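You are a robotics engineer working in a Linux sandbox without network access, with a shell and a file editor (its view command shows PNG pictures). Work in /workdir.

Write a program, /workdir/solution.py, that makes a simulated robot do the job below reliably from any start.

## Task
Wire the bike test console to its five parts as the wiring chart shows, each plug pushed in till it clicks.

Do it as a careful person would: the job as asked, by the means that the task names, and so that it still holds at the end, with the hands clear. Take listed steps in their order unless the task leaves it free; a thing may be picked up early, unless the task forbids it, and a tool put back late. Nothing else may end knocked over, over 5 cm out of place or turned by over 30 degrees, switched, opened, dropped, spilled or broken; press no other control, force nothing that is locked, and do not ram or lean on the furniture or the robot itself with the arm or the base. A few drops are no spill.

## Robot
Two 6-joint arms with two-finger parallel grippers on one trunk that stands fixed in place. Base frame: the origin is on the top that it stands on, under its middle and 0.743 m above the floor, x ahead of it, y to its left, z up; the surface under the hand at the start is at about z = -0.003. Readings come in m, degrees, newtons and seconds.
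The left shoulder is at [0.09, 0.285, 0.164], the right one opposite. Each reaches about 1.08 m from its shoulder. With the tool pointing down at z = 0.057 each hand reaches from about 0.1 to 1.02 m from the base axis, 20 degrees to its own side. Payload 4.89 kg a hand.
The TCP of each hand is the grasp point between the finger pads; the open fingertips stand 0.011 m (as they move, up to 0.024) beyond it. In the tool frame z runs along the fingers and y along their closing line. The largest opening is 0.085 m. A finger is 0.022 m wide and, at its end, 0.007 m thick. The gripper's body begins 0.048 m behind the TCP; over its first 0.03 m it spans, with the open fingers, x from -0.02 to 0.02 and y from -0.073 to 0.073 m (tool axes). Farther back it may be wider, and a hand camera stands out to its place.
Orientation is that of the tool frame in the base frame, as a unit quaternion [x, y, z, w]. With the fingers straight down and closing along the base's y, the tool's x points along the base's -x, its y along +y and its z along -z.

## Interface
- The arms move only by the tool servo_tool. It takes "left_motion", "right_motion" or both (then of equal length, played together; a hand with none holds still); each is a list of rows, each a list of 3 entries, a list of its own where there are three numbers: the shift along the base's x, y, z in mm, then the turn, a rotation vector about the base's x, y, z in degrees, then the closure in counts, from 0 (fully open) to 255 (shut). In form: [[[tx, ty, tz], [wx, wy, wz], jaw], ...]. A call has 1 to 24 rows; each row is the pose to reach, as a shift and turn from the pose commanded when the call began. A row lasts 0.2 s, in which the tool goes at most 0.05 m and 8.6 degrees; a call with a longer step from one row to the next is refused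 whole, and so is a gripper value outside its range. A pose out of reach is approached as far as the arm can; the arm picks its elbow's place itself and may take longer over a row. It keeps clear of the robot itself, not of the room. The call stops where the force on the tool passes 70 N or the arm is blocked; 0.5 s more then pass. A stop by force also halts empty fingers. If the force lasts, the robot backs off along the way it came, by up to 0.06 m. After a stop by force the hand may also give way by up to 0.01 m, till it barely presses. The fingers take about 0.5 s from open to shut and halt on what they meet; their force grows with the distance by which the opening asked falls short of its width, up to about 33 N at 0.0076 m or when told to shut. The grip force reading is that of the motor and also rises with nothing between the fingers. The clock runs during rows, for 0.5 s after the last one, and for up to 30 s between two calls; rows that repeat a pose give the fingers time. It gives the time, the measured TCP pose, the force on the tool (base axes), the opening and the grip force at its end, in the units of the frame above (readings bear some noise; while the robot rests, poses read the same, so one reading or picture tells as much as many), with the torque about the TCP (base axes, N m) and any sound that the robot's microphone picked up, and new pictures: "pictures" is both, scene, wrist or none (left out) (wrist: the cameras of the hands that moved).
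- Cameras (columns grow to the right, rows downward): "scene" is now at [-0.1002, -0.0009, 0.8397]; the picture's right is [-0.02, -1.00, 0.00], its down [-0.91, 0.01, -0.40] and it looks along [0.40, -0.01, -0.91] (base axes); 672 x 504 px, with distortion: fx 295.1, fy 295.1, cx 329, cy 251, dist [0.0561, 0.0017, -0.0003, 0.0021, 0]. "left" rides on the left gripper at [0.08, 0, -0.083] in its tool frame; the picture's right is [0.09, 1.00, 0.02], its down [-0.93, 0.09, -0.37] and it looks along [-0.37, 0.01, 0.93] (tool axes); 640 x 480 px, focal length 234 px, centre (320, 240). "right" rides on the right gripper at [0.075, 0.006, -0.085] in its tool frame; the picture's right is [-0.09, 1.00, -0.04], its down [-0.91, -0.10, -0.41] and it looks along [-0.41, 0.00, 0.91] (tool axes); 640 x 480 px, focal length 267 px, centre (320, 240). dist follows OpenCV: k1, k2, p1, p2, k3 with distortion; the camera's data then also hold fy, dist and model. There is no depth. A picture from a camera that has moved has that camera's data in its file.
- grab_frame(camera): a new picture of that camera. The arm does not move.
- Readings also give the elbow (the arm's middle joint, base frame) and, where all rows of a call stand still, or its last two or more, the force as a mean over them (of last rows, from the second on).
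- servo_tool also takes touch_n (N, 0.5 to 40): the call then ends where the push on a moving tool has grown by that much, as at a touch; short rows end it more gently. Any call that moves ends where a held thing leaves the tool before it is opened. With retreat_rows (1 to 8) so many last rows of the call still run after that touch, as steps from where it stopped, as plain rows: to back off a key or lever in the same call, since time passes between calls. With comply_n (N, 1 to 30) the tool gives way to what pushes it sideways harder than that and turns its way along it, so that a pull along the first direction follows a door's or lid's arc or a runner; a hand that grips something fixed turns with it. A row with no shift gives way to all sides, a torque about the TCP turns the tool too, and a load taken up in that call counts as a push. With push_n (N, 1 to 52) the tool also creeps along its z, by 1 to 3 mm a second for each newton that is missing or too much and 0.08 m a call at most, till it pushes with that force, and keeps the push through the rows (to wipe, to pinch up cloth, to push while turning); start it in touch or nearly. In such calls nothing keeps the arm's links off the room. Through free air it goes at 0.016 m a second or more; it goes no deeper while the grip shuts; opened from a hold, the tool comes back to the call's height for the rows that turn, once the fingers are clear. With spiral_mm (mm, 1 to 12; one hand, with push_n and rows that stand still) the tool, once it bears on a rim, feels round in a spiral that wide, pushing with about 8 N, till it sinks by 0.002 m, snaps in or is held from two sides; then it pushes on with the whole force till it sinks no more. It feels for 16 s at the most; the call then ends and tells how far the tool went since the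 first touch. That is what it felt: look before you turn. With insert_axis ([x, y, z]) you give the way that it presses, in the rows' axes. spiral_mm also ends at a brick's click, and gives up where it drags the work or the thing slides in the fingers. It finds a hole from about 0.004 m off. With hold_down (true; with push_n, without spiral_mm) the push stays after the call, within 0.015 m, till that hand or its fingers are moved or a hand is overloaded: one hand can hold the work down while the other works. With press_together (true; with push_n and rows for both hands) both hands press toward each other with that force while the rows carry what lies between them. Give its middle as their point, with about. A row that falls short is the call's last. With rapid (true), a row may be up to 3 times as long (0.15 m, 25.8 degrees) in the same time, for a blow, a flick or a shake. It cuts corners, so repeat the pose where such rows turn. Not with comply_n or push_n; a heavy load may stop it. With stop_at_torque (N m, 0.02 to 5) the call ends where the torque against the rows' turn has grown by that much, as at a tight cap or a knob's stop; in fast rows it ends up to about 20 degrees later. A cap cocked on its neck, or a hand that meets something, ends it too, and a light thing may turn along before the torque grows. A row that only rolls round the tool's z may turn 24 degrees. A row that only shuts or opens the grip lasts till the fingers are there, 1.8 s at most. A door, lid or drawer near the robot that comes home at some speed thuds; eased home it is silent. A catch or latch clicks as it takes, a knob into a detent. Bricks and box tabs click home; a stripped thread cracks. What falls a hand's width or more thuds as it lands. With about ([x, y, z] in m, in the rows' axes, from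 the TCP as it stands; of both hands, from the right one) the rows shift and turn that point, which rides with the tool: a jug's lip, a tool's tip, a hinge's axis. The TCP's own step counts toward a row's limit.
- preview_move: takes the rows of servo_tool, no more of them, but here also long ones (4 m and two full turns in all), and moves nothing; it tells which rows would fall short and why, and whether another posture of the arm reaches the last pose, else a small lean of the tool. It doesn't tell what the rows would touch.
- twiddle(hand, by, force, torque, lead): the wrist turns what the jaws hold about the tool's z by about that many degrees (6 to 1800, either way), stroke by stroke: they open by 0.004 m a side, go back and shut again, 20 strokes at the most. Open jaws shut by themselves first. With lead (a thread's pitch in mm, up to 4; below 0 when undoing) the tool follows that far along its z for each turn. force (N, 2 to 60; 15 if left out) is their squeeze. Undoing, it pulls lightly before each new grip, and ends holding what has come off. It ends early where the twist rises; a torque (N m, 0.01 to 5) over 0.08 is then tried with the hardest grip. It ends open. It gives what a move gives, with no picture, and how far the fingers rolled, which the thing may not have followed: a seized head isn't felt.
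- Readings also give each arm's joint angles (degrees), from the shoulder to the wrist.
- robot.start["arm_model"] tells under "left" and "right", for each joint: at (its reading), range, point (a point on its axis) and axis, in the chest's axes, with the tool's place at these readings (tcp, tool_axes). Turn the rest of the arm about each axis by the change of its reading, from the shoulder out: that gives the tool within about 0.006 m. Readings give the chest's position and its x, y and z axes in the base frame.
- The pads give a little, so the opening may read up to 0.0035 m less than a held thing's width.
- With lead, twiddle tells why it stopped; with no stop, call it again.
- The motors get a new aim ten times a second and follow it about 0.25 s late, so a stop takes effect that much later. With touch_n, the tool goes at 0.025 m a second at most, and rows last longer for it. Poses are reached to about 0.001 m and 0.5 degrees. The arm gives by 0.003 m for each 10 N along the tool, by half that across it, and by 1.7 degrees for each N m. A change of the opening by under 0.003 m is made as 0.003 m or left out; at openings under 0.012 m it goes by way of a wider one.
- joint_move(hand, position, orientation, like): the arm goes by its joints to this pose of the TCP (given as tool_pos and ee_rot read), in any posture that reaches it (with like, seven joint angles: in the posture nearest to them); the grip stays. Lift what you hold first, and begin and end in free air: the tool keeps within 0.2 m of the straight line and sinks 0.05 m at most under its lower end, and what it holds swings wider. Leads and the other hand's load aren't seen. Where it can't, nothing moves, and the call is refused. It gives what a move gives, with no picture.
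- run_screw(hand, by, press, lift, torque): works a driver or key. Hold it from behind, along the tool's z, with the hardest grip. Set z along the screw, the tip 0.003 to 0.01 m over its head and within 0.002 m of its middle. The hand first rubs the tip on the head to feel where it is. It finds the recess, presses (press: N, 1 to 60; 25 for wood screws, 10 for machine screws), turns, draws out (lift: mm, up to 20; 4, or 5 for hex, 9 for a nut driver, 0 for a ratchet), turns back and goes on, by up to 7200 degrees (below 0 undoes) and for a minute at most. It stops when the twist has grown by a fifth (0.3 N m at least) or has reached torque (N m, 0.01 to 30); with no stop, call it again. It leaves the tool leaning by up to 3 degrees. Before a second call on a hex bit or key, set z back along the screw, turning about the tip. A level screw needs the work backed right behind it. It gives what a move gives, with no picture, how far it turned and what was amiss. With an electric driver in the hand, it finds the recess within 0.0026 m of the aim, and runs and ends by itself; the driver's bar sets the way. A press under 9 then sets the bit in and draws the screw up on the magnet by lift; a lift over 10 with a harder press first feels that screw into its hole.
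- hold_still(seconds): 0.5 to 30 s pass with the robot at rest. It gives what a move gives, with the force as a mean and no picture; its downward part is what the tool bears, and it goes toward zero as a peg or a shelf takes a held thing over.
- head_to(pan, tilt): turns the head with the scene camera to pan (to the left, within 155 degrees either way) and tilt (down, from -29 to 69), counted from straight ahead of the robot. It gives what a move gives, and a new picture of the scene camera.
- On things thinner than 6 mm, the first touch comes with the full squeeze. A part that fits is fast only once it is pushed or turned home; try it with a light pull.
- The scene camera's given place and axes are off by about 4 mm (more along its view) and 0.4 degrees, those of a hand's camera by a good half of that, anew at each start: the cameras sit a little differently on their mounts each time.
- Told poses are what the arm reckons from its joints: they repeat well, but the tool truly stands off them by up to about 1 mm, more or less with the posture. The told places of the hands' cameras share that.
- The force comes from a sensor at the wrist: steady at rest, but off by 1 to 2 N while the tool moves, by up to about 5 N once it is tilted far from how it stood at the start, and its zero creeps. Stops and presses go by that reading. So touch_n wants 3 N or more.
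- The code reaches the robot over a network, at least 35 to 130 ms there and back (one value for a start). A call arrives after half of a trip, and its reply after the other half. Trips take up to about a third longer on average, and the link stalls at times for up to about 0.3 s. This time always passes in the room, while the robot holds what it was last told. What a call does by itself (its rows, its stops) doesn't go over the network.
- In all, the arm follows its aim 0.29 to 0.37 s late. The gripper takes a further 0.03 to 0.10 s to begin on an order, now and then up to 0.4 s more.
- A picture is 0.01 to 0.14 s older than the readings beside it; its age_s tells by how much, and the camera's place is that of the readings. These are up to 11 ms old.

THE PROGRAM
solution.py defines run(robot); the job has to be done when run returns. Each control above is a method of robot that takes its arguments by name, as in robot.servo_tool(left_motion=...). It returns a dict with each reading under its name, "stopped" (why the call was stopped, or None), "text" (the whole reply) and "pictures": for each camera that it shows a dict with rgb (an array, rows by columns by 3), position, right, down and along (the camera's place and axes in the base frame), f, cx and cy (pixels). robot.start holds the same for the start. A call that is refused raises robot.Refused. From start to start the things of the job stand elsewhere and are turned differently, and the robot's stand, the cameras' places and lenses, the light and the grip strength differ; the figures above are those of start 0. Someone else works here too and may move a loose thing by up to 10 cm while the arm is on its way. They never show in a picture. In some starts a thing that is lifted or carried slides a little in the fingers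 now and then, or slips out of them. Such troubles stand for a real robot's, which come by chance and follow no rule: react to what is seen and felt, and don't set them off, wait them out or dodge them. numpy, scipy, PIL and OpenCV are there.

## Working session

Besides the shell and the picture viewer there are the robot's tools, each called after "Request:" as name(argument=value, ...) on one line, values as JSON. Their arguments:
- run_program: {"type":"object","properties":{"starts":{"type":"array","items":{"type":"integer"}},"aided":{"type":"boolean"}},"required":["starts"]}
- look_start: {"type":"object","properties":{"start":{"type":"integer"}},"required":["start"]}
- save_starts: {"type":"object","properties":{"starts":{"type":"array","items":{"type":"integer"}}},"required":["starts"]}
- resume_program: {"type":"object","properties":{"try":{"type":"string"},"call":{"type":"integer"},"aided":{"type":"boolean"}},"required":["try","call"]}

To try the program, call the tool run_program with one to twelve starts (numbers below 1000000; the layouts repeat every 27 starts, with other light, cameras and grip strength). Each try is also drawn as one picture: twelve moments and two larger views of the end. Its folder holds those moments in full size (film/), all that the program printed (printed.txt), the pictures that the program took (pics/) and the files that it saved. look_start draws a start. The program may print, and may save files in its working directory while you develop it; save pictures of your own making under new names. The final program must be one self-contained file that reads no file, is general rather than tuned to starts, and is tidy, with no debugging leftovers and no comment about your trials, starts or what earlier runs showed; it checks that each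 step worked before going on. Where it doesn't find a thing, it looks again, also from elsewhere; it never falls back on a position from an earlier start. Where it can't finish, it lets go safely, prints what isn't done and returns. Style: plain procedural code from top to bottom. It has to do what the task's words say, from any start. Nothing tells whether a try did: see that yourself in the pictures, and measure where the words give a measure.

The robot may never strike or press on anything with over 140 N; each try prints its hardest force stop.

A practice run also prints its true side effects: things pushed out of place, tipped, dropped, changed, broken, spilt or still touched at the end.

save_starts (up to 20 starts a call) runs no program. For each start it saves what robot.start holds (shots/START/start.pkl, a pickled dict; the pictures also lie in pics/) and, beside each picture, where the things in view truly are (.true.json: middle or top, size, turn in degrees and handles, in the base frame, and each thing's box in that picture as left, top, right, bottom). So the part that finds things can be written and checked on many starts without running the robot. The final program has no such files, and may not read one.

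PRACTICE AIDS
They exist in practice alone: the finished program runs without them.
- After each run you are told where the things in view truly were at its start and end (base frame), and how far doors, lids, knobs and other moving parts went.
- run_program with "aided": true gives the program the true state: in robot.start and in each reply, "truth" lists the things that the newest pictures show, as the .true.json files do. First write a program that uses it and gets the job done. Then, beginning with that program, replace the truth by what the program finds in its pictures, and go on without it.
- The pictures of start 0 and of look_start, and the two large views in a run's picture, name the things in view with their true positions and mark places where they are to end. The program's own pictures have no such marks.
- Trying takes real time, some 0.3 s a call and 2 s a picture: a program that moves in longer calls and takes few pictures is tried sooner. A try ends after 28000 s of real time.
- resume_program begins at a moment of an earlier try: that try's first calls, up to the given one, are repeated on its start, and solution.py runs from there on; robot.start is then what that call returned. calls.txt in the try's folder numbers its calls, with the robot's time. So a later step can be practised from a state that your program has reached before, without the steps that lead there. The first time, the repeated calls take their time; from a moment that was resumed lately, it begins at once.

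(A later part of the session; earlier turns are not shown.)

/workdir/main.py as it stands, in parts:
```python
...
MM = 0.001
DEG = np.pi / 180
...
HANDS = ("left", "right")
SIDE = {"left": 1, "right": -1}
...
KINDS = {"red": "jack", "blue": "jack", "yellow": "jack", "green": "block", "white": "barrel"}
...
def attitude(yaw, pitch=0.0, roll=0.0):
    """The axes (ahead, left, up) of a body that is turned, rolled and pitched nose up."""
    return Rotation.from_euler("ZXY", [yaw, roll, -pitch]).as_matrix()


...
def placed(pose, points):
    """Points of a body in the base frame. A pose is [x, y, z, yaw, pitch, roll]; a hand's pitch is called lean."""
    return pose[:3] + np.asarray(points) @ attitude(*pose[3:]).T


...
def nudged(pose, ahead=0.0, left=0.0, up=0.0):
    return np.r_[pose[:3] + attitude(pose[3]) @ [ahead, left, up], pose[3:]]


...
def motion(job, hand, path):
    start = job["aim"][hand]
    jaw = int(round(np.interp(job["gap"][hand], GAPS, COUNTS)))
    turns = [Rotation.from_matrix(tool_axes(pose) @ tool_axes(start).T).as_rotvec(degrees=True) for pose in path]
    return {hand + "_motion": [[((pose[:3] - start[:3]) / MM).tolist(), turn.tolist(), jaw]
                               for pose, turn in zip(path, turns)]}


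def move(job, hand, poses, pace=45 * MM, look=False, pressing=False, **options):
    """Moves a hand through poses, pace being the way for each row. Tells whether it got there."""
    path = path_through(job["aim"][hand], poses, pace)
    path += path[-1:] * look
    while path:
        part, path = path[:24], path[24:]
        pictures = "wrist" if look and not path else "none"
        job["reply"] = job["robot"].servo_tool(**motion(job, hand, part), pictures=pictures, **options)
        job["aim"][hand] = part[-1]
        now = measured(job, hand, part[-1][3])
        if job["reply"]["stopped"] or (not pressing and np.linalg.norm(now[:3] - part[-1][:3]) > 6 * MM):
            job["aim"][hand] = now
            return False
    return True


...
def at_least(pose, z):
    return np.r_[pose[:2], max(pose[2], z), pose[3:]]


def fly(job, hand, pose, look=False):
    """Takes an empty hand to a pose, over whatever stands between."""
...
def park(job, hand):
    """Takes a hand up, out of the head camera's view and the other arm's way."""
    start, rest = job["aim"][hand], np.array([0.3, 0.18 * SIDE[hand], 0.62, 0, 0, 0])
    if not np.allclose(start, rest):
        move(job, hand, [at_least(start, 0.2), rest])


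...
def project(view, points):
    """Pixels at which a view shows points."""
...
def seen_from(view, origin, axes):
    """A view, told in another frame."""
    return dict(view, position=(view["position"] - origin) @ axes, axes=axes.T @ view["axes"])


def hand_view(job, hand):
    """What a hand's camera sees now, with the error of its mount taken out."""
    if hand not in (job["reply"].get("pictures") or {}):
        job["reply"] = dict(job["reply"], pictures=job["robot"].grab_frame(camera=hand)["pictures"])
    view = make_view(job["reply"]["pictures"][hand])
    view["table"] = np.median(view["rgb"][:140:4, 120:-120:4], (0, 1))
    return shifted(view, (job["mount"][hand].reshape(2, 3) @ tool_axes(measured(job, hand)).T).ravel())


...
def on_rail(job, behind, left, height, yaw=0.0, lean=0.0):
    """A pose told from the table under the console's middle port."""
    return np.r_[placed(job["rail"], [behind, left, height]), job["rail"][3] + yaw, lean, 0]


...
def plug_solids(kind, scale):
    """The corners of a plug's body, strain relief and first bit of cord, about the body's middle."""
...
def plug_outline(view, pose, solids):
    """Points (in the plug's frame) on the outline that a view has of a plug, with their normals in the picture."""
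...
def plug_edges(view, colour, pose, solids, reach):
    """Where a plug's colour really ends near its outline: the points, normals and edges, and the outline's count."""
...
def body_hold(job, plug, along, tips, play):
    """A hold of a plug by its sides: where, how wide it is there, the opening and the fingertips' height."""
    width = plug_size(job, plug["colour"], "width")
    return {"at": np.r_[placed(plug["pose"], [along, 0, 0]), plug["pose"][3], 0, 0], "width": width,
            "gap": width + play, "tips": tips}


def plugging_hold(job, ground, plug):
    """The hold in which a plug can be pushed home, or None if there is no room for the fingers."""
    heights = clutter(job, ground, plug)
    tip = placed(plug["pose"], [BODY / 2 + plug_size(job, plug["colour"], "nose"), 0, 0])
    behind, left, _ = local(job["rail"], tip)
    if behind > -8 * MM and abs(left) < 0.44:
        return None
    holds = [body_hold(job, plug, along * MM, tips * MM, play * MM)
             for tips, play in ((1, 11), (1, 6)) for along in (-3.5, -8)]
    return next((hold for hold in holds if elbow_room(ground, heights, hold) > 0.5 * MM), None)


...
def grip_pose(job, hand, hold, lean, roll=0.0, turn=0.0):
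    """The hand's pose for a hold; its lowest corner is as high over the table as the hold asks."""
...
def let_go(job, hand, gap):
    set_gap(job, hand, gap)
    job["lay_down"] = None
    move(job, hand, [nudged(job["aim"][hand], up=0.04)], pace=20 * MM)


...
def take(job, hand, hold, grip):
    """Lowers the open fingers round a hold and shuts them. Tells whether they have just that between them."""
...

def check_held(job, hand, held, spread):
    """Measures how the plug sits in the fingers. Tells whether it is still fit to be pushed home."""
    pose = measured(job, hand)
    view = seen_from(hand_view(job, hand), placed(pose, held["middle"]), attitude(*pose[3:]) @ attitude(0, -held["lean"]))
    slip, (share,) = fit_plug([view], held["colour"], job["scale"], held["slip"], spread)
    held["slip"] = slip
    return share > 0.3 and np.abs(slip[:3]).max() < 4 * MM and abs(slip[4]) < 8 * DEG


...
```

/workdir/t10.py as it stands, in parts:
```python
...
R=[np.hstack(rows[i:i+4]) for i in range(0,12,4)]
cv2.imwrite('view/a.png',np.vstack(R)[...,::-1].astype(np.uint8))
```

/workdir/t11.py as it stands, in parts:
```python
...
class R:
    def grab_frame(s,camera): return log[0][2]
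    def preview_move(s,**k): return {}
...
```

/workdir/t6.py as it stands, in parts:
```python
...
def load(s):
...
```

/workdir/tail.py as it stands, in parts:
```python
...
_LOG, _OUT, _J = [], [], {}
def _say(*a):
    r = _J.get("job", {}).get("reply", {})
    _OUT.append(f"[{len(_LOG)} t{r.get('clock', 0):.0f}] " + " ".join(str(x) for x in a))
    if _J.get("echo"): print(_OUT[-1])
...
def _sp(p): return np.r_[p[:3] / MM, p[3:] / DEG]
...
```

```bash
cd /workdir; cut -c1-190 runs/009_start1/trace.txt | head -130
```

```text
[3 t0] rail [464.2  -5.7   0.0  13.0   0.0   0.0] 1.27
[3 t5] chart ['red', 'blue', 'yellow', 'green', 'white']
[4 t12] mount [ 0.0  0.0 -0.6 -0.1 -0.0  0.2] 1.0
[8 t20] sockets left True [459.4   3.3  -6.1  13.5   0.0   0.0] 1.0 {0, 1, 2, 3, 4, 5, 6, 7, 8}
[10 t28] mount [ 0.0 -1.7 -0.2 -0.1  0.0 -0.0] 0.99
[14 t37] sockets right True [458.5   3.1  -5.5  13.5   0.0   0.0] 1.0 {0, 1, 2, 3, 4, 6, 7, 8, 9}
[19 t41] NEXT yellow [-118.0 -294.0   -6.0] -> 7 right
[20 t46]   look [('y', -121, -286, -5, 1.0)]
[20 t46]   no room
[27 t48]     hover [ 7.0 -4.3 -7.4] [1.0, 0.94] err [-0.4  0.5 -0.0] tilt 90
[30 t53]     take True lean 0 w/gap/tips [13.5 19.5  5.5] read [19.5, 13.5] Fz [0.0, 0.2, 0.6]
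[35 t62]   SHIFT True
[40 t65] NEXT yellow [-122.0 -318.0  -13.5] -> 7 right
[41 t70]   look [('y', -124, -309, -9, 1.0)]
[41 t70]   no room
[48 t73]     hover [ 7.2 -3.4 -6.5] [1.0, 0.97] err [0.0 0.5 0.3] tilt 90
[51 t77]     take True lean 0 w/gap/tips [13.5 19.5  5.5] read [19.2, 13.5] Fz [0.5, 0.7, 0.6]
[56 t86]   SHIFT True
[61 t89] NEXT white [-100.0  -66.0  -28.5] -> 9 right
[62 t94]   look [('w', -105, -56, -25, 1.0)]
[66 t97]     hover [ 6.5 -0.4  1.0] [1.0, 1.0] err [-0.3 -0.2  0.0] tilt 90
[69 t101]     take True lean 8 w/gap/tips [13.5 24.5  1.0] read [24.5, 13.5] Fz [0.7, 0.5, 0.7]
[70 t102]     held True [ 0.2  0.1 -0.2  0.1 -0.2 -0.3] [0.57] err [ 0.1 -0.1 -0.4] tilt 90 
[75 t121]     held True [ 0.1  0.1 -0.1  0.1  1.2 -0.1] [0.49] err [ 0.1  0.5 -0.0] tilt 90 hole [0.5 0.5]
[83 t130]     push clicked  -7.9/3 -6.3/6 -4.8/11 -3.7/16 -1.1/15 0.5/17* 0.6/27 side [0.7 0.4] [-1.9  3.6]
[86 t133]   PLUG True
[91 t137] NEXT green [-82.0  94.0 -36.0] -> 3 left
[92 t142]   look [('b', -102, 64, -6, 1.0), ('g', -83, 100, -36, 1.0)]
[96 t145]     hover [ 7.2 -4.3 -1.8] [1.0, 0.92] err [-0.0 -0.5 -0.4] tilt 90
[99 t150]     take True lean 8 w/gap/tips [16.5 27.5  1.0] read [26.5, 16.5] Fz [0.0, -0.4, -0.4]
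[100 t151]     held True [-0.1 -0.2 -0.3  0.0 -3.0  0.2] [0.7] err [-0.2 -0.6 -0.5] tilt 90 
[103 t161]     held True [ 0.1 -0.2 -0.1 -0.1 -1.0  0.4] [0.66] err [ 0.5 -0.5  0.1] tilt 93 hole [0.0 0.0]
[112 t171]     push clicked  -11.4/1 -9.6/5 -7.3/4 -6.1/9 -5.1/13 -2.7/13 -0.1/13* -0.1/21 side [0.1 0.6] [2.5 2.0]
[115 t174]   PLUG True
[120 t178] NEXT green [-36.0 164.0  24.0] -> 8 right
[121 t183]   look [('g', -41, 169, 21, 1.0)]
[125 t186]     hover [ 7.2 -0.7 -5.8] [1.0, 0.98] err [ 0.1 -0.3  0.7] tilt 87
[128 t192]     take True lean 8 w/gap/tips [16.5 27.5  1.0] read [26.5, 16.5] Fz [0.9, 0.4, 1.2]
[129 t193]     held True [ 0.3 -0.0 -0.3 -0.1 -1.1 -0.6] [0.85] err [ 0.0 -0.2  0.4] tilt 88 
[135 t217]     held True [ 0.6 -0.0 -0.5 -0.2 -1.2 -0.9] [0.85] err [0.8 0.3 0.3] tilt 89 hole [0.7 0.5]
[144 t226]     push clicked  -10.5/0 -8.9/4 -6.8/4 -4.8/7 -3.9/11 -1.6/12 0.8/13* 0.8/21 side [0.6 0.1] [1.4 2.7]
[147 t230]   PLUG True
[154 t233] NEXT red [-162.0  104.0   91.5] -> 5 left
[155 t238]   look [('r', -116, 105, 76, 1.0), ('r', -163, 108, 92, 1.0)]
[155 t238]   no room
[164 t244]     hover [10.5 -1.8  6.8] [1.0, 0.94] err [-0.6  0.4  3.1] tilt 90
[167 t248]     take True lean 0 w/gap/tips [13.5 19.5  5.5] read [19.2, 13.5] Fz [-0.3, -0.6, -0.4]
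[173 t260]   SHIFT True
[174 t260]   !! servo_tool None ['heard: thud']
[180 t264] NEXT red [-152.0   96.0   24.0] -> 5 left
[181 t268]   look [('r', -107, 89, 75, 1.0), ('r', -156, 101, 28, 0.96)]
[181 t268]   no room
[190 t272]     hover [ 9.6 -5.8  0.2] [0.97, 1.0] err [-0.9 -0.3  1.7] tilt 87
[193 t276]     take True lean 0 w/gap/tips [13.5 19.5  5.5] read [19.2, 13.5] Fz [-0.3, 0.5, 0.4]
[198 t286]   SHIFT True
[205 t290] NEXT red [-146.0  100.0   24.0] -> 5 left
[206 t294]   look [('r', -149, 107, 29, 0.96), ('r', -104, 83, 76, 1.0)]
[206 t294]   no room
[215 t298]     hover [ 9.4 -5.2  0.2] [0.97, 1.0] err [ 0.0 -1.0  1.6] tilt 86
[218 t302]     take True lean 0 w/gap/tips [13.5 19.5  5.5] read [18.7, 13.5] Fz [-0.1, -0.4, -0.4]
[223 t311]   SHIFT True
[230 t315] NEXT red [-134.0  108.0   31.5] -> 5 left
[231 t319]   look [('r', -137, 113, 27, 0.99), ('r', -99, 72, 76, 0.91)]
[237 t322]     hover [ 9.3 -4.2  0.2] [1.0, 1.0] err [-0.7 -0.3  1.6] tilt 86
[240 t327]     take True lean 8 w/gap/tips [13.5 24.5  1.0] read [24.8, 13.5] Fz [-0.5, -0.5, 0.0]
[241 t328]     held True [-0.3 -0.1 -0.1 -0.4 -3.9  0.5] [0.75] err [-0.9  0.0  1.5] tilt 87 
[245 t342]     held True [-0.6 -0.1 -0.2 -0.4 -5.2  0.5] [0.69] err [-0.5 -0.4  1.3] tilt 91 hole [-0.2 -0.2]
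[254 t352]     push clicked  -12.6/2 -9.6/4 -7.9/5 -6.7/10 -4.5/10 -1.9/10* -1.5/17 -1.5/25 side [-0.9  1.1] [-2.6  1.3]
[257 t355]   PLUG True
[262 t358] NEXT blue [-94.0  40.0 -13.5] -> 6 left
[263 t363]   look [('r', -80, 77, 94, 0.64), ('r', -78, 11, -87, 0.48), ('b', -99, 9, -6, 0.98), ('b', -79, 45, -3, 0.73)]
[263 t363]   no room
[270 t366]     hover [ 6.9 -1.0 -5.1] [0.73, 0.81] err [ 0.7 -0.8 -0.3] tilt 90
[273 t370]     take True lean 0 w/gap/tips [13.5 19.5  5.5] read [19.5, 14.0] Fz [0.0, -0.3, -0.1]
[279 t383]   SHIFT True
[284 t387] NEXT red [-106.0   66.0  121.5] -> 0 left
[285 t392]   look [('r', -109, 71, 117, 0.99), ('b', -99, 8, -6, 0.85), ('b', -153, 39, -5, 1.0)]
[285 t392]   no room
[292 t397]     hover [11.8 -6.6  5.3] [1.0, 0.69] err [-0.6 -0.3  1.9] tilt 67
[295 t401]     take True lean 0 w/gap/tips [13.5 19.5  5.5] read [19.5, 13.5] Fz [-0.1, 0.3, 0.4]
[297 t401]   !! servo_tool stopped in row 20 (left hand): the force on the tool changed by as much as was asked; the commanded pose now lies on the row's line, as far along as t []
[300 t412]   SHIFT True
[305 t416] NEXT red [-118.0   72.0  106.5] -> 0 left
[306 t420]   look [('r', -122, 77, 100, 0.76), ('r', -98, 17, -56, 0.44), ('b', -153, 39, -5, 1.0)]
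[306 t420]   no room
[313 t425]     hover [ 13.7 -11.3 -10.3] [0.73, 0.92] err [-0.4  0.4  1.2] tilt 69
[316 t430]     take True lean 0 w/gap/tips [13.5 19.5  5.5] read [19.5, 14.0] Fz [0.1, -0.4, -0.3]
[318 t430]   !! servo_tool stopped in row 18 (left hand): the force on the tool changed by as much as was asked; the commanded pose now lies on the row's line, as far along as t []
[321 t440]   SHIFT True
[326 t444] NEXT red [-118.0   72.0   84.0] -> 0 left
[327 t448]   look [('r', -120, 78, 85, 0.67), ('r', -104, 23, -77, 0.46), ('b', -153, 39, -5, 1.0)]
[327 t448]   no room
[334 t454]     hover [11.1 -1.7 20.9] [1.0, 0.97] err [-0.5 -0.8  1.8] tilt 90
[336 t455]   !! servo_tool stopped in row 7 (left hand): the force on the tool changed by as much as was asked; the commanded pose now lies on the row's line, as far along as th []
[338 t459]     take False lean 0 w/gap/tips [13.5 19.5  5.5] read [19.5, 19.5] Fz [-0.2, 0.5, 0.5]
[338 t459]   SHIFT False
[343 t463] NEXT blue [-150.0   32.0   -6.0] -> 6 left
[344 t467]   look [('r', -99, 18, -68, 0.36), ('r', -110, 47, -93, 0.55), ('b', -153, 39, -3, 1.0)]
[344 t467]   no room
[351 t470]     hover [ 6.8 -2.1 -7.3] [1.0, 0.98] err [ 0.2 -0.5 -0.6] tilt 90
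[354 t475]     take True lean 0 w/gap/tips [13.5 19.5  5.5] read [19.2, 13.5] Fz [-0.2, -0.3, 0.3]
[359 t484]   SHIFT True
[364 t488] NEXT blue [-176.0   20.0   -6.0] -> 6 left
[365 t492]   look [('b', -179, 27, -2, 1.0)]
[365 t492]   no room
[372 t495]     hover [ 7.0 -1.9 -6.6] [1.0, 0.98] err [ 0.2  0.0 -0.4] tilt 90
[375 t500]     take True lean 0 w/gap/tips [13.5 19.5  5.5] read [19.5, 13.5] Fz [-0.2, 0.0, 0.2]
[380 t509]   SHIFT True
[385 t513] NEXT blue [-198.0    4.0   -6.0] -> 6 left
[386 t517]   look [('b', -200, 10, -2, 1.0)]
[386 t517]   no room
[393 t520]     hover [ 6.4 -1.8 -7.2] [1.0, 1.0] err [ 0.8 -0.4 -1.0] tilt 90
[396 t524]     take True lean 0 w/gap/tips [13.5 19.5  5.5] read [19.5, 13.5] Fz [-0.8, -0.5, -0.6]
[401 t534]   SHIFT True
[406 t537] NEXT blue [-114.0    0.0    9.0] -> 6 left
[407 t542]   look [('r', -103, 20, -70, 0.46), ('r', -111, 57, 94, 0.56), ('b', -122, 6, 9, 0.65)]
[411 t545]     hover [ 8.2  0.5 -2.5] [0.68, 0.98] err [-1.6 -0.8  1.1] tilt 90
[414 t550]     take True lean 15 w/gap/tips [13.5 24.5  1.0] read [24.5, 13.5] Fz [-0.9, -0.6, -0.7]
[415 t551]     held True [ 0.2 -0.1 -0.1  0.1 -6.3  0.5] [0.63] err [-0.9 -0.3  0.4] tilt 90 
[419 t564]     held True [ 0.0 -0.1 -0.1  0.0 -6.6  0.5] [0.63] err [-1.6 -0.2  0.1] tilt 97 hole [-0.5  0.0]
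[431 t577]     push clicked  -13.0/3 -11.5/6 -10.7/11 -9.1/15 -9.0/26 -8.7/31 -8.4/37 -3.0/28 -2.5/34 -1.3/38* 0.9/39 side [-0.1  1.1] [-0.8 -0.2]
[434 t580]   PLUG True
[441 t584] NEXT yellow [-206.0 -332.0  -21.0] -> 2 right
[442 t588]   look [('y', -207, -323, -15, 1.0)]
[442 t588]   no room
[451 t591]     hover [ 6.6 -3.5 -7.0] [1.0, 0.98] err [ 0.5  0.1 -0.3] tilt 90
[454 t596]     take True lean 0 w/gap/tips [13.5 19.5  5.5] read [18.7, 13.5] Fz [0.7, 0.4, 0.4]
[459 t605]   SHIFT True
[464 t609] NEXT yellow [-132.0 -336.0  -21.0] -> 7 right
[465 t613]   look [('y', -133, -328, -15, 1.0)]
```

```bash
cd /workdir && tail -n +131 runs/009_start1/trace.txt | grep -v -E 'hover|no room' | cut -c1-170 | grep -v -E "yellow|'y'|take True lean 0|SHIFT True" | head -40; python3 - <<'EOF'
import pickle
st,log=pickle.load(open('/workdir/runs/009_start1/log.pkl','rb'))
print({q['stopped'][28:] for n,k,q in log if q.get('stopped')})
EOF
cat > scenes.py <<'EOF'
import sys,glob,cv2,numpy as np
# usage: scenes.py run cols idx...
F=sorted(glob.glob(f'runs/{sys.argv[1]}/pics/*scene.png'),key=lambda f:int(f.split('/')[-1].split('_')[0]))[2:]; cols=int(sys.argv[2])
idx=[int(a) for a in sys.argv[3:]] or range(len(F)); ims=[]
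for i in idx:
    im=cv2.resize(cv2.imread(F[i])[200:380,165:505],None,fx=4.5/cols,fy=4.5/cols,interpolation=cv2.INTER_CUBIC); cv2.putText(im,f'{i}',(4,16),0,0.6,(0,255,255),1); ims.append(im)
while len(ims)%cols: ims.append(ims[0]*0)
cv2.imwrite('view/a.png',np.vstack([np.hstack(ims[i:i+cols]) for i in range(0,len(ims),cols)])); print(len(F))
EOF
python3 scenes.py 009_start1 3 2 3 4 5 8 9 10 13 18 22 26 29
```

```text
[485 t633] NEXT white [ -70.0 -144.0   61.5] -> 4 right
[486 t638]   look [('w', -73, -138, 65, 1.0)]
[493 t646]     take True lean 8 w/gap/tips [13.5 24.5  1.0] read [24.0, 13.5] Fz [1.2, 0.5, 0.8]
[494 t648]     held True [-0.3 -0.0 -0.3  0.3 -0.5  0.5] [0.44] err [-0.8  0.7  1.7] tilt 90 
[497 t654]     held True [-0.4  0.0 -0.7  0.4 -1.2 -0.1] [0.44] err [-1.5  0.3  2.0] tilt 91 hole [0.3 0.0]
[504 t662]     push clicked  -8.6/3 -8.3/10 -4.3/9 -2.6/9 -0.7/10* -0.5/16 side [0.9 0.9] [0.0 2.6]
[507 t665]   PLUG True
[525 t681]   !! servo_tool stopped in row 22 (right hand): the force on the tool changed by as much as was asked; the commanded pose now lies on the row's line, as far al
[529 t692]   !! servo_tool stopped in row 4 (right hand): the force on the tool passed its limit at 86 N (the readings are from after the stop); the commanded pose is now
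[534 t694]   !! servo_tool None ['heard: pop']
[545 t709]   !! servo_tool stopped in row 6 (right hand): the held thing left the tool; the commanded pose is now the measured one ['heard: pop']
[547 t712]     take False lean 0 w/gap/tips [13.5 19.5  5.5] read [19.5, 19.5] Fz [1.4, 1.3, 0.7]
[547 t712]   SHIFT False
[550 t716] NEXT red [-24.0  74.0  46.5] -> 0 left
[551 t720]   look [('r', -24, 79, 45, 1.0), ('r', -53, 24, -90, 0.7), ('r', -45, 62, 64, 0.51)]
[560 t729]   !! servo_tool stopped in row 13 (left hand): the force on the tool changed by as much as was asked; the commanded pose now lies on the row's line, as far alo
[566 t742] NEXT red [-20.0  66.0 -96.0] -> 0 left
[567 t746]   look [('r', -23, 71, 37, 1.0)]
[576 t757]     take False lean 25 w/gap/tips [13.5 19.5  5.5] read [19.5, 0.0] Fz [-1.0, 0.6, -0.6]
[576 t757]   SHIFT False
[581 t760] NEXT blue [-140.0   72.0  -88.5] -> 1 left
[582 t764]   look [('b', -142, 79, -90, 1.0)]
[598 t785]   !! servo_tool None ['heard: thud']
[602 t789] NEXT blue [-134.0   62.0  -58.5] -> 1 left
[603 t793]   look [('b', -135, 69, -56, 1.0)]
[623 t815] NEXT blue [-124.0   60.0  -51.0] -> 1 left
[624 t820]   look [('b', -126, 66, -50, 1.0)]
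[644 t843] NEXT blue [-124.0   58.0  -51.0] -> 1 left
[645 t847]   look [('b', -126, 66, -50, 1.0)]
[665 t869] NEXT blue [-118.0   58.0  -51.0] -> 1 left
[666 t873]   look [('b', -120, 67, -47, 1.0)]
[686 t895] NEXT blue [-124.0   54.0  -51.0] -> 1 left
[687 t899]   look [('b', -126, 61, -50, 1.0)]
{": the force on the tool changed by as much as was asked; the commanded pose now lies on the row's line, as far along as the tool got", "): the force on the tool changed by as much as was asked; the commanded pose now lies on the row's line, as far along as the tool got", '): the force on the tool passed its limit at 86 N (the readings are from after the stop); the commanded pose is now the measured one', "d): the force on the tool changed by as much as was asked; the commanded pose now lies on the row's line, as far along as the tool got", '): the held thing left the tool; the commanded pose is now the measured one'}
30
```

View /workdir/view/a.png

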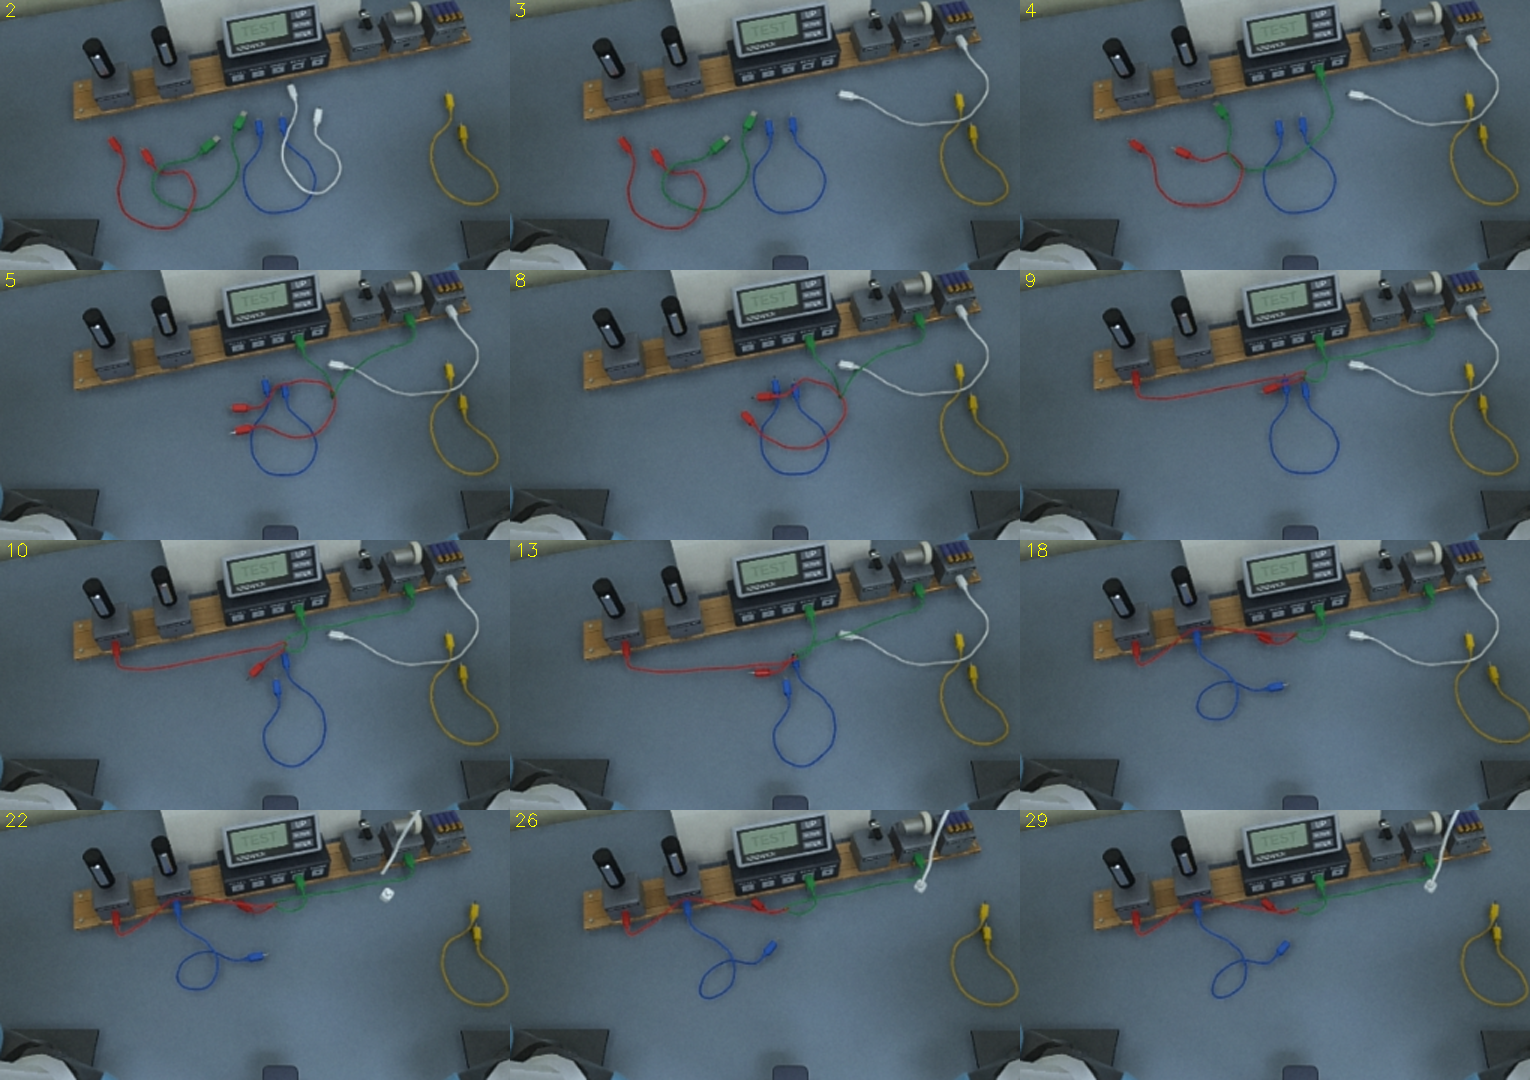

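```bash
cd /workdir && awk -F'[][ ]' '$2>=507 && $2<=547' runs/009_start1/trace.txt | cut -c1-150; cat > pics.py <<'EOF'
import sys,pickle,cv2,numpy as np
# usage: pics.py run cols scale n|a-b ...   (call numbers as in trace.txt)
st,log=pickle.load(open(f'runs/{sys.argv[1]}/log.pkl','rb')); cols,sc=int(sys.argv[2]),float(sys.argv[3]); ims=[]
for a in sys.argv[4:]:
    a=[int(x) for x in a.split('-')]
    for n in range(a[0],min(len(log),a[-1])+1):
        for c,p in log[n-1][2]['pictures'].items():
            im=cv2.imdecode(p['rgb'],1)[...,::-1]
            im=im[150:420,155:515] if c=='scene' else im[::-1,::-1]
            im=cv2.resize(im,(int(640*sc),int(480*sc)),interpolation=cv2.INTER_CUBIC if sc>=1 or c=='scene' else cv2.INTER_AREA); cv2.putText(im,f'{n} {c}',(4,14),0,0.5,(0,255,255),1); ims.append(im)
while len(ims)%cols: ims.append(ims[0]*0)
cv2.imwrite('view/a.png',np.vstack([np.hstack(ims[i:i+cols]) for i in range(0,len(ims),cols)]))
EOF
python3 pics.py 009_start1 3 0.75 20 27 513-545
```

```text
[507 t665]   PLUG True
[512 t669] NEXT yellow [-102.0 -346.0  -13.5] -> 7 right
[513 t673]   look [('y', -106, -338, -11, 0.89)]
[513 t673]   no room
[520 t677]     hover [ 6.9 -5.5 -6.2] [0.93, 0.89] err [ 0.3  0.1 -0.2] tilt 90
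[523 t681]     take True lean 0 w/gap/tips [13.5 19.5  1.0] read [18.7, 14.0] Fz [0.4, 1.8, 0.6]
[525 t681]   !! servo_tool stopped in row 22 (right hand): the force on the tool changed by as much as was asked; the commanded pose now lies on the r
[528 t692]   SHIFT True
[529 t692]   !! servo_tool stopped in row 4 (right hand): the force on the tool passed its limit at 86 N (the readings are from after the stop); the c
[533 t694] NEXT yellow [-194.0 -366.0  -21.0] -> 7 right
[534 t694]   !! servo_tool None ['heard: pop']
[534 t703]   look [('y', -196, -358, -20, 0.98), ('w', -146, -363, 167, 0.51)]
[534 t703]   no room
[543 t708]     hover [ 6.9 -1.8 -6.3] [1.0, 0.97] err [ 0.5 -0.4  0.2] tilt 90
[545 t709]   !! servo_tool stopped in row 6 (right hand): the held thing left the tool; the commanded pose is now the measured one ['heard: pop']
[547 t712]     take False lean 0 w/gap/tips [13.5 19.5  5.5] read [19.5, 19.5] Fz [1.4, 1.3, 0.7]
[547 t712]   SHIFT False
```

View /workdir/view/a.png

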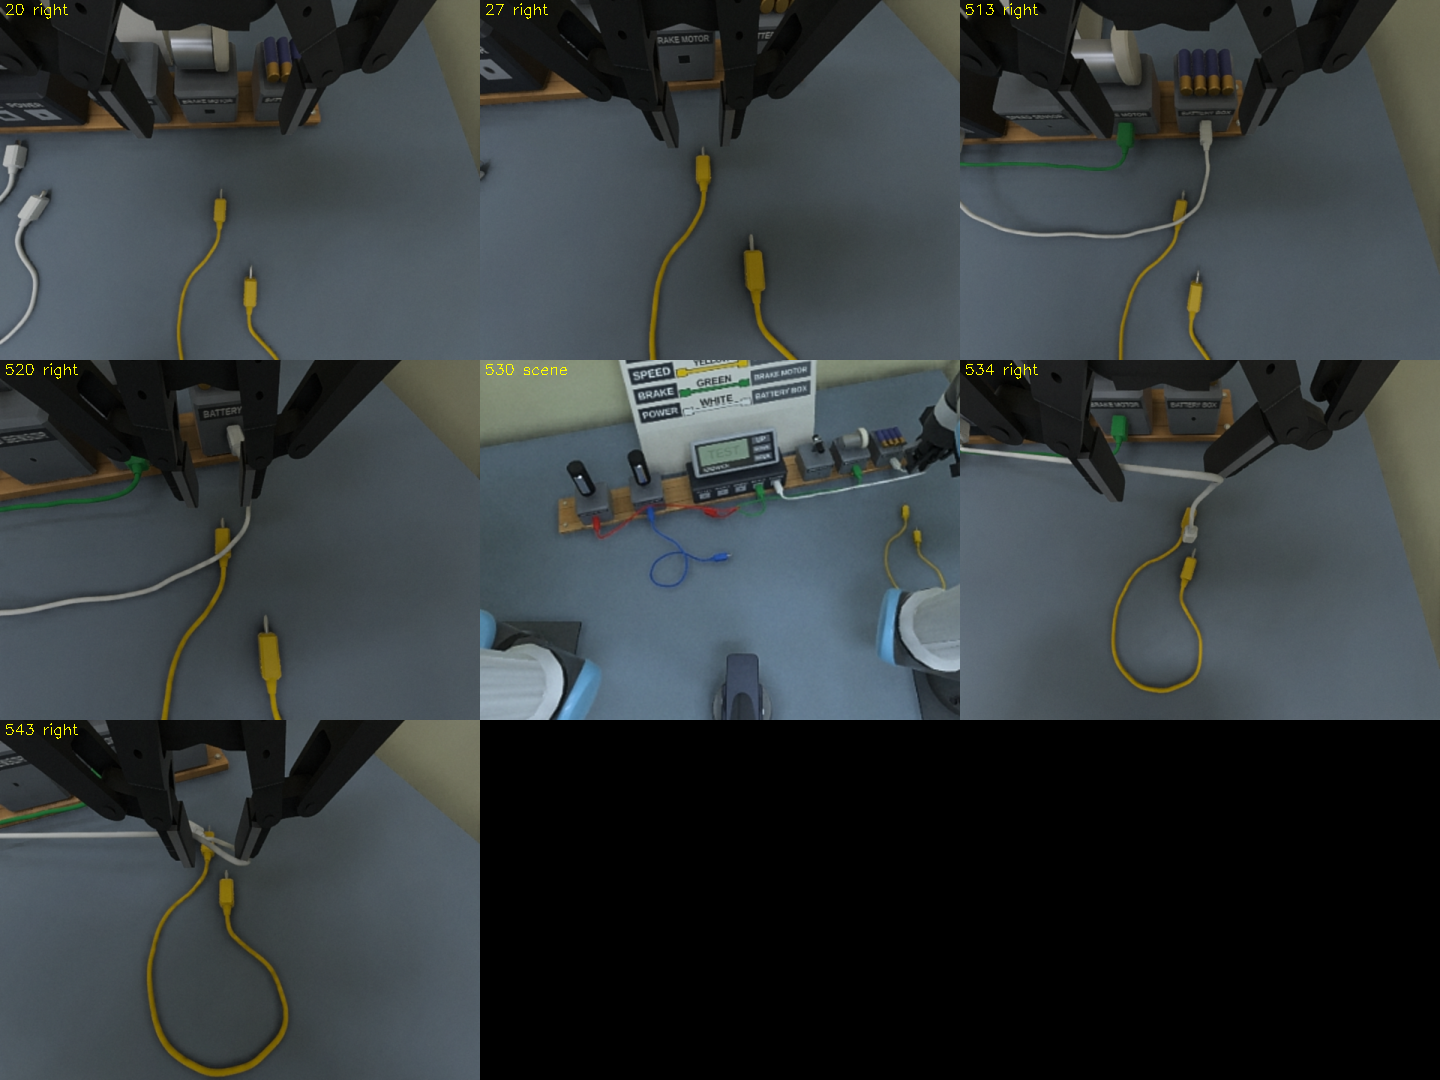

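```bash
cd /workdir && cat > replay.py <<'EOF'
import pickle,sys,os
def replay(run_name,upto,hooks={},source=None):
    """Re-runs a logged try offline; hooks: name -> f(G,result,*args)."""
    G={}; exec(open(source or f'runs/{run_name}/solution.py').read(),G); G['_J']['echo']=False
    st,log=pickle.load(open(f'runs/{run_name}/log.pkl','rb')); cv2=G['cv2']
    class End(BaseException): pass
    class R:
        start=dict(st,pictures={}); Refused=type('Refused',(Exception,),{}); n=0
        def __getattr__(s,name):
            def call(**kw):
                if R.n>=min(upto,len(log)): raise End
                n,k,q=log[R.n]; R.n+=1
                if n!=name: print('diverged at',R.n,n,name); raise End
                G['_LOG'].append(log[R.n-1])
                if q.get('truth') and q['pictures']: G['_J']['truth']=q['truth']
                return dict(q,pictures={c:dict(p,rgb=cv2.imdecode(p['rgb'],1)) for c,p in q['pictures'].items()})
            return call
    for name,f in hooks.items():
        def mk(orig,f):
            def g(*a,**k): r=orig(*a,**k); f(G,r,*a); return r
            return g
        G[name]=mk(G[name],f)
    try: G['_run'](R())
    except End: pass
    return G
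EOF
cat > t12.py <<'EOF'
from replay import *; import numpy as np,cv2,copy
A=[];H=[];V=[]
def ph(G,r,job,g,plug):
    if len(G['_LOG']) in (20,365,344,582):
        h=G['clutter'](job,g,plug); rgb=G['sample'](g['view']['rgb'],G['project'](g['view'],g['points']))
        cov=sum(g['cover'][q][...,None]*np.array(c) for q,c in {'red':(255,0,0),'blue':(0,80,255),'yellow':(255,255,0),'green':(0,255,0),'white':(255,255,255)}.items())
        A.append(np.hstack([x[90:180,205:275][::-1,::-1] for x in (rgb,cov,np.dstack([h*2e4]*3))]))
def held(G,r,job,hand,held,*a): H.append((G['hand_view'](job,hand),G['measured'](job,hand),copy.deepcopy(held),job['scale'],G['_J']['truth']))
def hov(G,r,job,hand,g,plug,*a): V.append((g['view'],G['hand_view'](job,hand),plug,job['scale'],G['_J']['truth']))
replay('009_start1',590,{'plugging_hold':ph,'check_held':held,'hover':hov})
pickle.dump((H,V),open('view/held9.pkl','wb'))
cv2.imwrite('view/a.png',cv2.resize(np.vstack([np.hstack(A[:2]),np.hstack(A[2:])]).clip(0,255)[...,::-1].astype(np.uint8),None,fx=3.5,fy=3.5,interpolation=cv2.INTER_NEAREST))
EOF
time python3 t12.py; cat > t13.py <<'EOF'
import pickle
exec(open('main.py').read())
H,V=pickle.load(open('view/held9.pkl','rb')); ims=[]
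for v,pose,held,sc,tr in H[:2]+H[4:10]:
    view=seen_from(v, placed(pose, held["middle"]), attitude(*pose[3:]) @ attitude(0, -held["lean"]))
    P,N,E,n=plug_edges(view,held['colour'],np.zeros(6),plug_solids(KINDS[held['colour']],sc),3)
    c=project(view,np.zeros(3)).astype(int)-[24,48]; k=4
    im=cv2.resize(v['rgb'][c[1]:c[1]+90,c[0]:c[0]+48],None,fx=k,fy=k,interpolation=cv2.INTER_CUBIC); im=(255*(im.clip(0,255)/255)**0.7).astype(np.uint8)
    for p in project(view,plug_outline(view,np.zeros(6),plug_solids(KINDS[held['colour']],sc))[0]): cv2.circle(im,tuple(((p-c+0.5)*k).astype(int)),1,(255,0,255),-1)
    for p in E: cv2.circle(im,tuple(((p-c+0.5)*k).astype(int)),1,(255,255,0),-1)
    ims.append(im[::-1,::-1,::-1])
cv2.imwrite('view/b.png',np.hstack(ims))
EOF
python3 t13.py
```

```text
real	0m26.013s
user	0m24.983s
sys	0m1.238s
```

View /workdir/view/a.png

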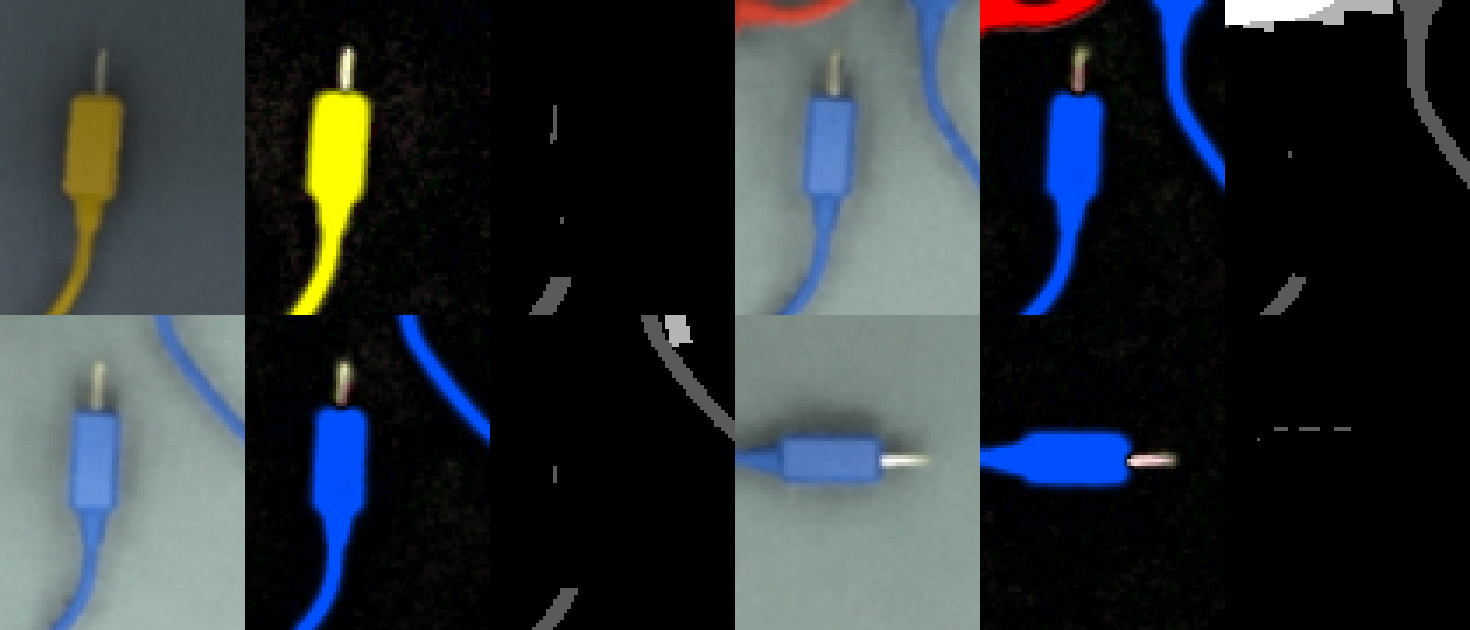

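View /workdir/view/b.png

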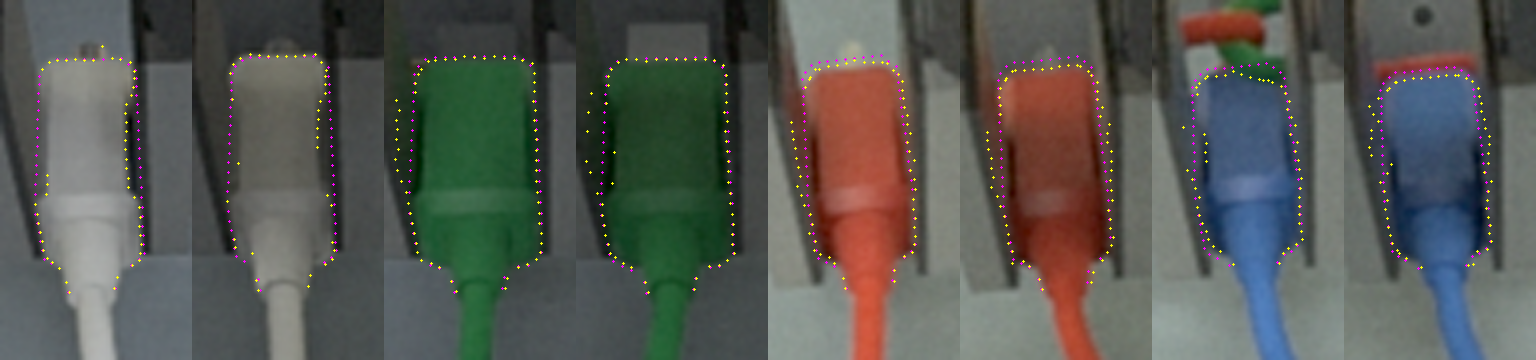

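```bash
cd /workdir && cat > exp.py <<'EOF'
def wire_up(job):
    robot=job['robot']
    def truth(tag,c,h=None):
        r=robot.grab_frame(camera='scene'); _say(tag,[(t['centre'],t['yaw'],t['tilt'],t['foot_top_z']) for t in r['truth'] if t['name']==c+' plug'])
    _J['job']=job
    for hand in HANDS: park(job,hand)
    def lim(x,z,yaw):
        ys=np.arange(-0.1,0.5,0.05); t=robot.preview_move(**motion(job,'right',[np.array([x,-0.2,z,yaw*DEG,8*DEG,0])]+[np.array([x,y,z,yaw*DEG,8*DEG,0]) for y in ys])).get('right hand would fall short')
        return 0.5 if not t else round(float(ys[max(0,int(re.findall(r'\d+',t)[0])-3)]),2)
    for p in ([0.3,0.18,0.62],[0.33,0.42,0.7],[0.28,0.55,0.7]):
        move(job,'left',[np.r_[p,0,0,0]]); robot.head_to(pan=0,tilt=58)
        _say(p,job['reply']['left_elbow'],job['reply']['left_joint angles'],[(z,[lim(x,z,yaw) for x in (0.24,0.36) for yaw in (0,-105)]) for z in (0.04,0.3,0.5)])
    move(job,'left',[np.array([0.33,0.42,0.7,0,0,0])]); move(job,'right',[np.array([0.33,-0.42,0.7,0,0,0])])
    job['rail']=np.array([0.459,0.003,-0.006,13.5*DEG,0,0]); job['table']={'left':-0.006,'right':-0.0055}; job['scale']=1
    for c,h,tail in (('green','left',(-0.13,-0.02,75)),('red','left',(-0.13,0.3,75)),('white','right',(-0.15,-0.35,-75))):
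        T=[t for t in robot.grab_frame(camera='scene')['truth'] if t['name']==c+' plug']; t=T[0] if c!='white' else T[1]
        plug={'colour':c,'pose':nudged(np.r_[t['centre'],(t['yaw']+90)*DEG,0,0],ahead=-0.006)}
        hold=body_hold(job,plug,-0.0035,0.001,0.01); grip=grip_pose(job,h,hold,8*DEG)
        job['gap'][h]=0.03; fly(job,h,nudged(grip,up=0.05))
        if not take(job,h,hold,grip): continue
        for z in (0.25,0.5):
            move(job,h,[at_least(grip,z)],pace=15*MM,look=True); truth(f'up {z} {_sp(grip)}',c)
        tp=on_rail(job,tail[0],tail[1],0,tail[2]*DEG); d=tp[3]-np.sign(tail[2])*np.pi
        touch=nudged(np.r_[tp[:3],d,8*DEG,0],ahead=0.02,up=0.44)
        move(job,h,[nudged(touch,-0.04,0,0.04)],pace=15*MM,look=True); truth(f'before touch {_sp(job["aim"][h])}',c); truth('again',c)
        move(job,h,[nudged(touch,0.12,0,-0.12)],pace=15*MM,look=True); truth(f'laid, wanted {_sp(tp)}',c)
        end=on_rail(job,-0.06,tail[1]-0.24*np.sign(tail[2]),0.088,0,8*DEG)
        move(job,h,[end],pace=15*MM,look=True); truth('end',c)
        move(job,h,[nudged(end,up=-0.05)],pace=10*MM); let_go(job,h,0.03)
        move(job,h,[at_least(end,0.2),np.array([0.33,0.42*SIDE[h],0.7,0,0,0])]); truth('left',c)
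EOF
cat main.py exp.py tail.py > solution.py
```

```text
(no output)
```

Request:
run_program(starts=[1], aided=true)

```text
start 1: the program ran to its end; ended at 134 s after 109 calls; force stops 0; side effects: none; picture: runs/010_start1/film.png
truly, at the start (base frame, m): red lead middle [0.206, 0.23, -0.002]; red plug middle [0.311, 0.326, 0.001], turned -50.0 degrees; red plug middle [0.286, 0.258, 0.001], turned -54.0 degrees; blue lead middle [0.24, 0.002, -0.004]; blue plug middle [0.35, 0.042, 0.001], turned -82.0 degrees; blue plug middle [0.357, -0.005, 0.001], turned -83.0 degrees; yellow lead middle [0.26, -0.338, -0.004]; yellow plug middle [0.415, -0.303, 0.001], turned -81.0 degrees; yellow plug middle [0.328, -0.357, 0.001], turned -83.0 degrees; green lead middle [0.237, 0.153, -0.002]; green plug middle [0.307, 0.134, 0.001], turned -136.0 degrees; green plug middle [0.36, 0.079, 0.001], turned -113.0 degrees; white lead middle [0.288, -0.054, -0.001]; white plug middle [0.432, -0.025, 0.001], turned -75.0 degrees; white plug middle [0.374, -0.077, 0.001], turned -101.0 degrees; wiring chart middle [0.656, 0.044, 0.195], turned -77.0 degrees
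truly, at the end (base frame, m): red lead middle [0.344, 0.169, 0.022]; red plug middle [0.393, 0.044, 0.001], turned 113.0 degrees; red plug middle [0.29, 0.306, 0.001], turned -163.0 degrees; blue lead middle [0.24, 0.002, -0.004]; blue plug middle [0.35, 0.042, 0.001], turned -82.0 degrees; blue plug middle [0.357, -0.005, 0.001], turned -83.0 degrees; yellow lead middle [0.259, -0.338, -0.004]; yellow plug middle [0.414, -0.303, 0.001], turned -80.0 degrees; yellow plug middle [0.328, -0.357, 0.001], turned -83.0 degrees; green lead middle [0.418, -0.085, 0.001]; green plug middle [0.473, -0.298, 0.002], turned -148.0 degrees; green plug middle [0.308, 0.104, 0.002], turned 11.0 degrees; white lead middle [0.399, -0.249, 0.013]; white plug middle [0.439, -0.405, 0.001], turned 29.0 degrees; white plug middle [0.426, -0.11, 0.001], turned -36.0 degrees
not done: [0, 1, 2, 3, 4, 5, 6, 7, 8, 9]
```

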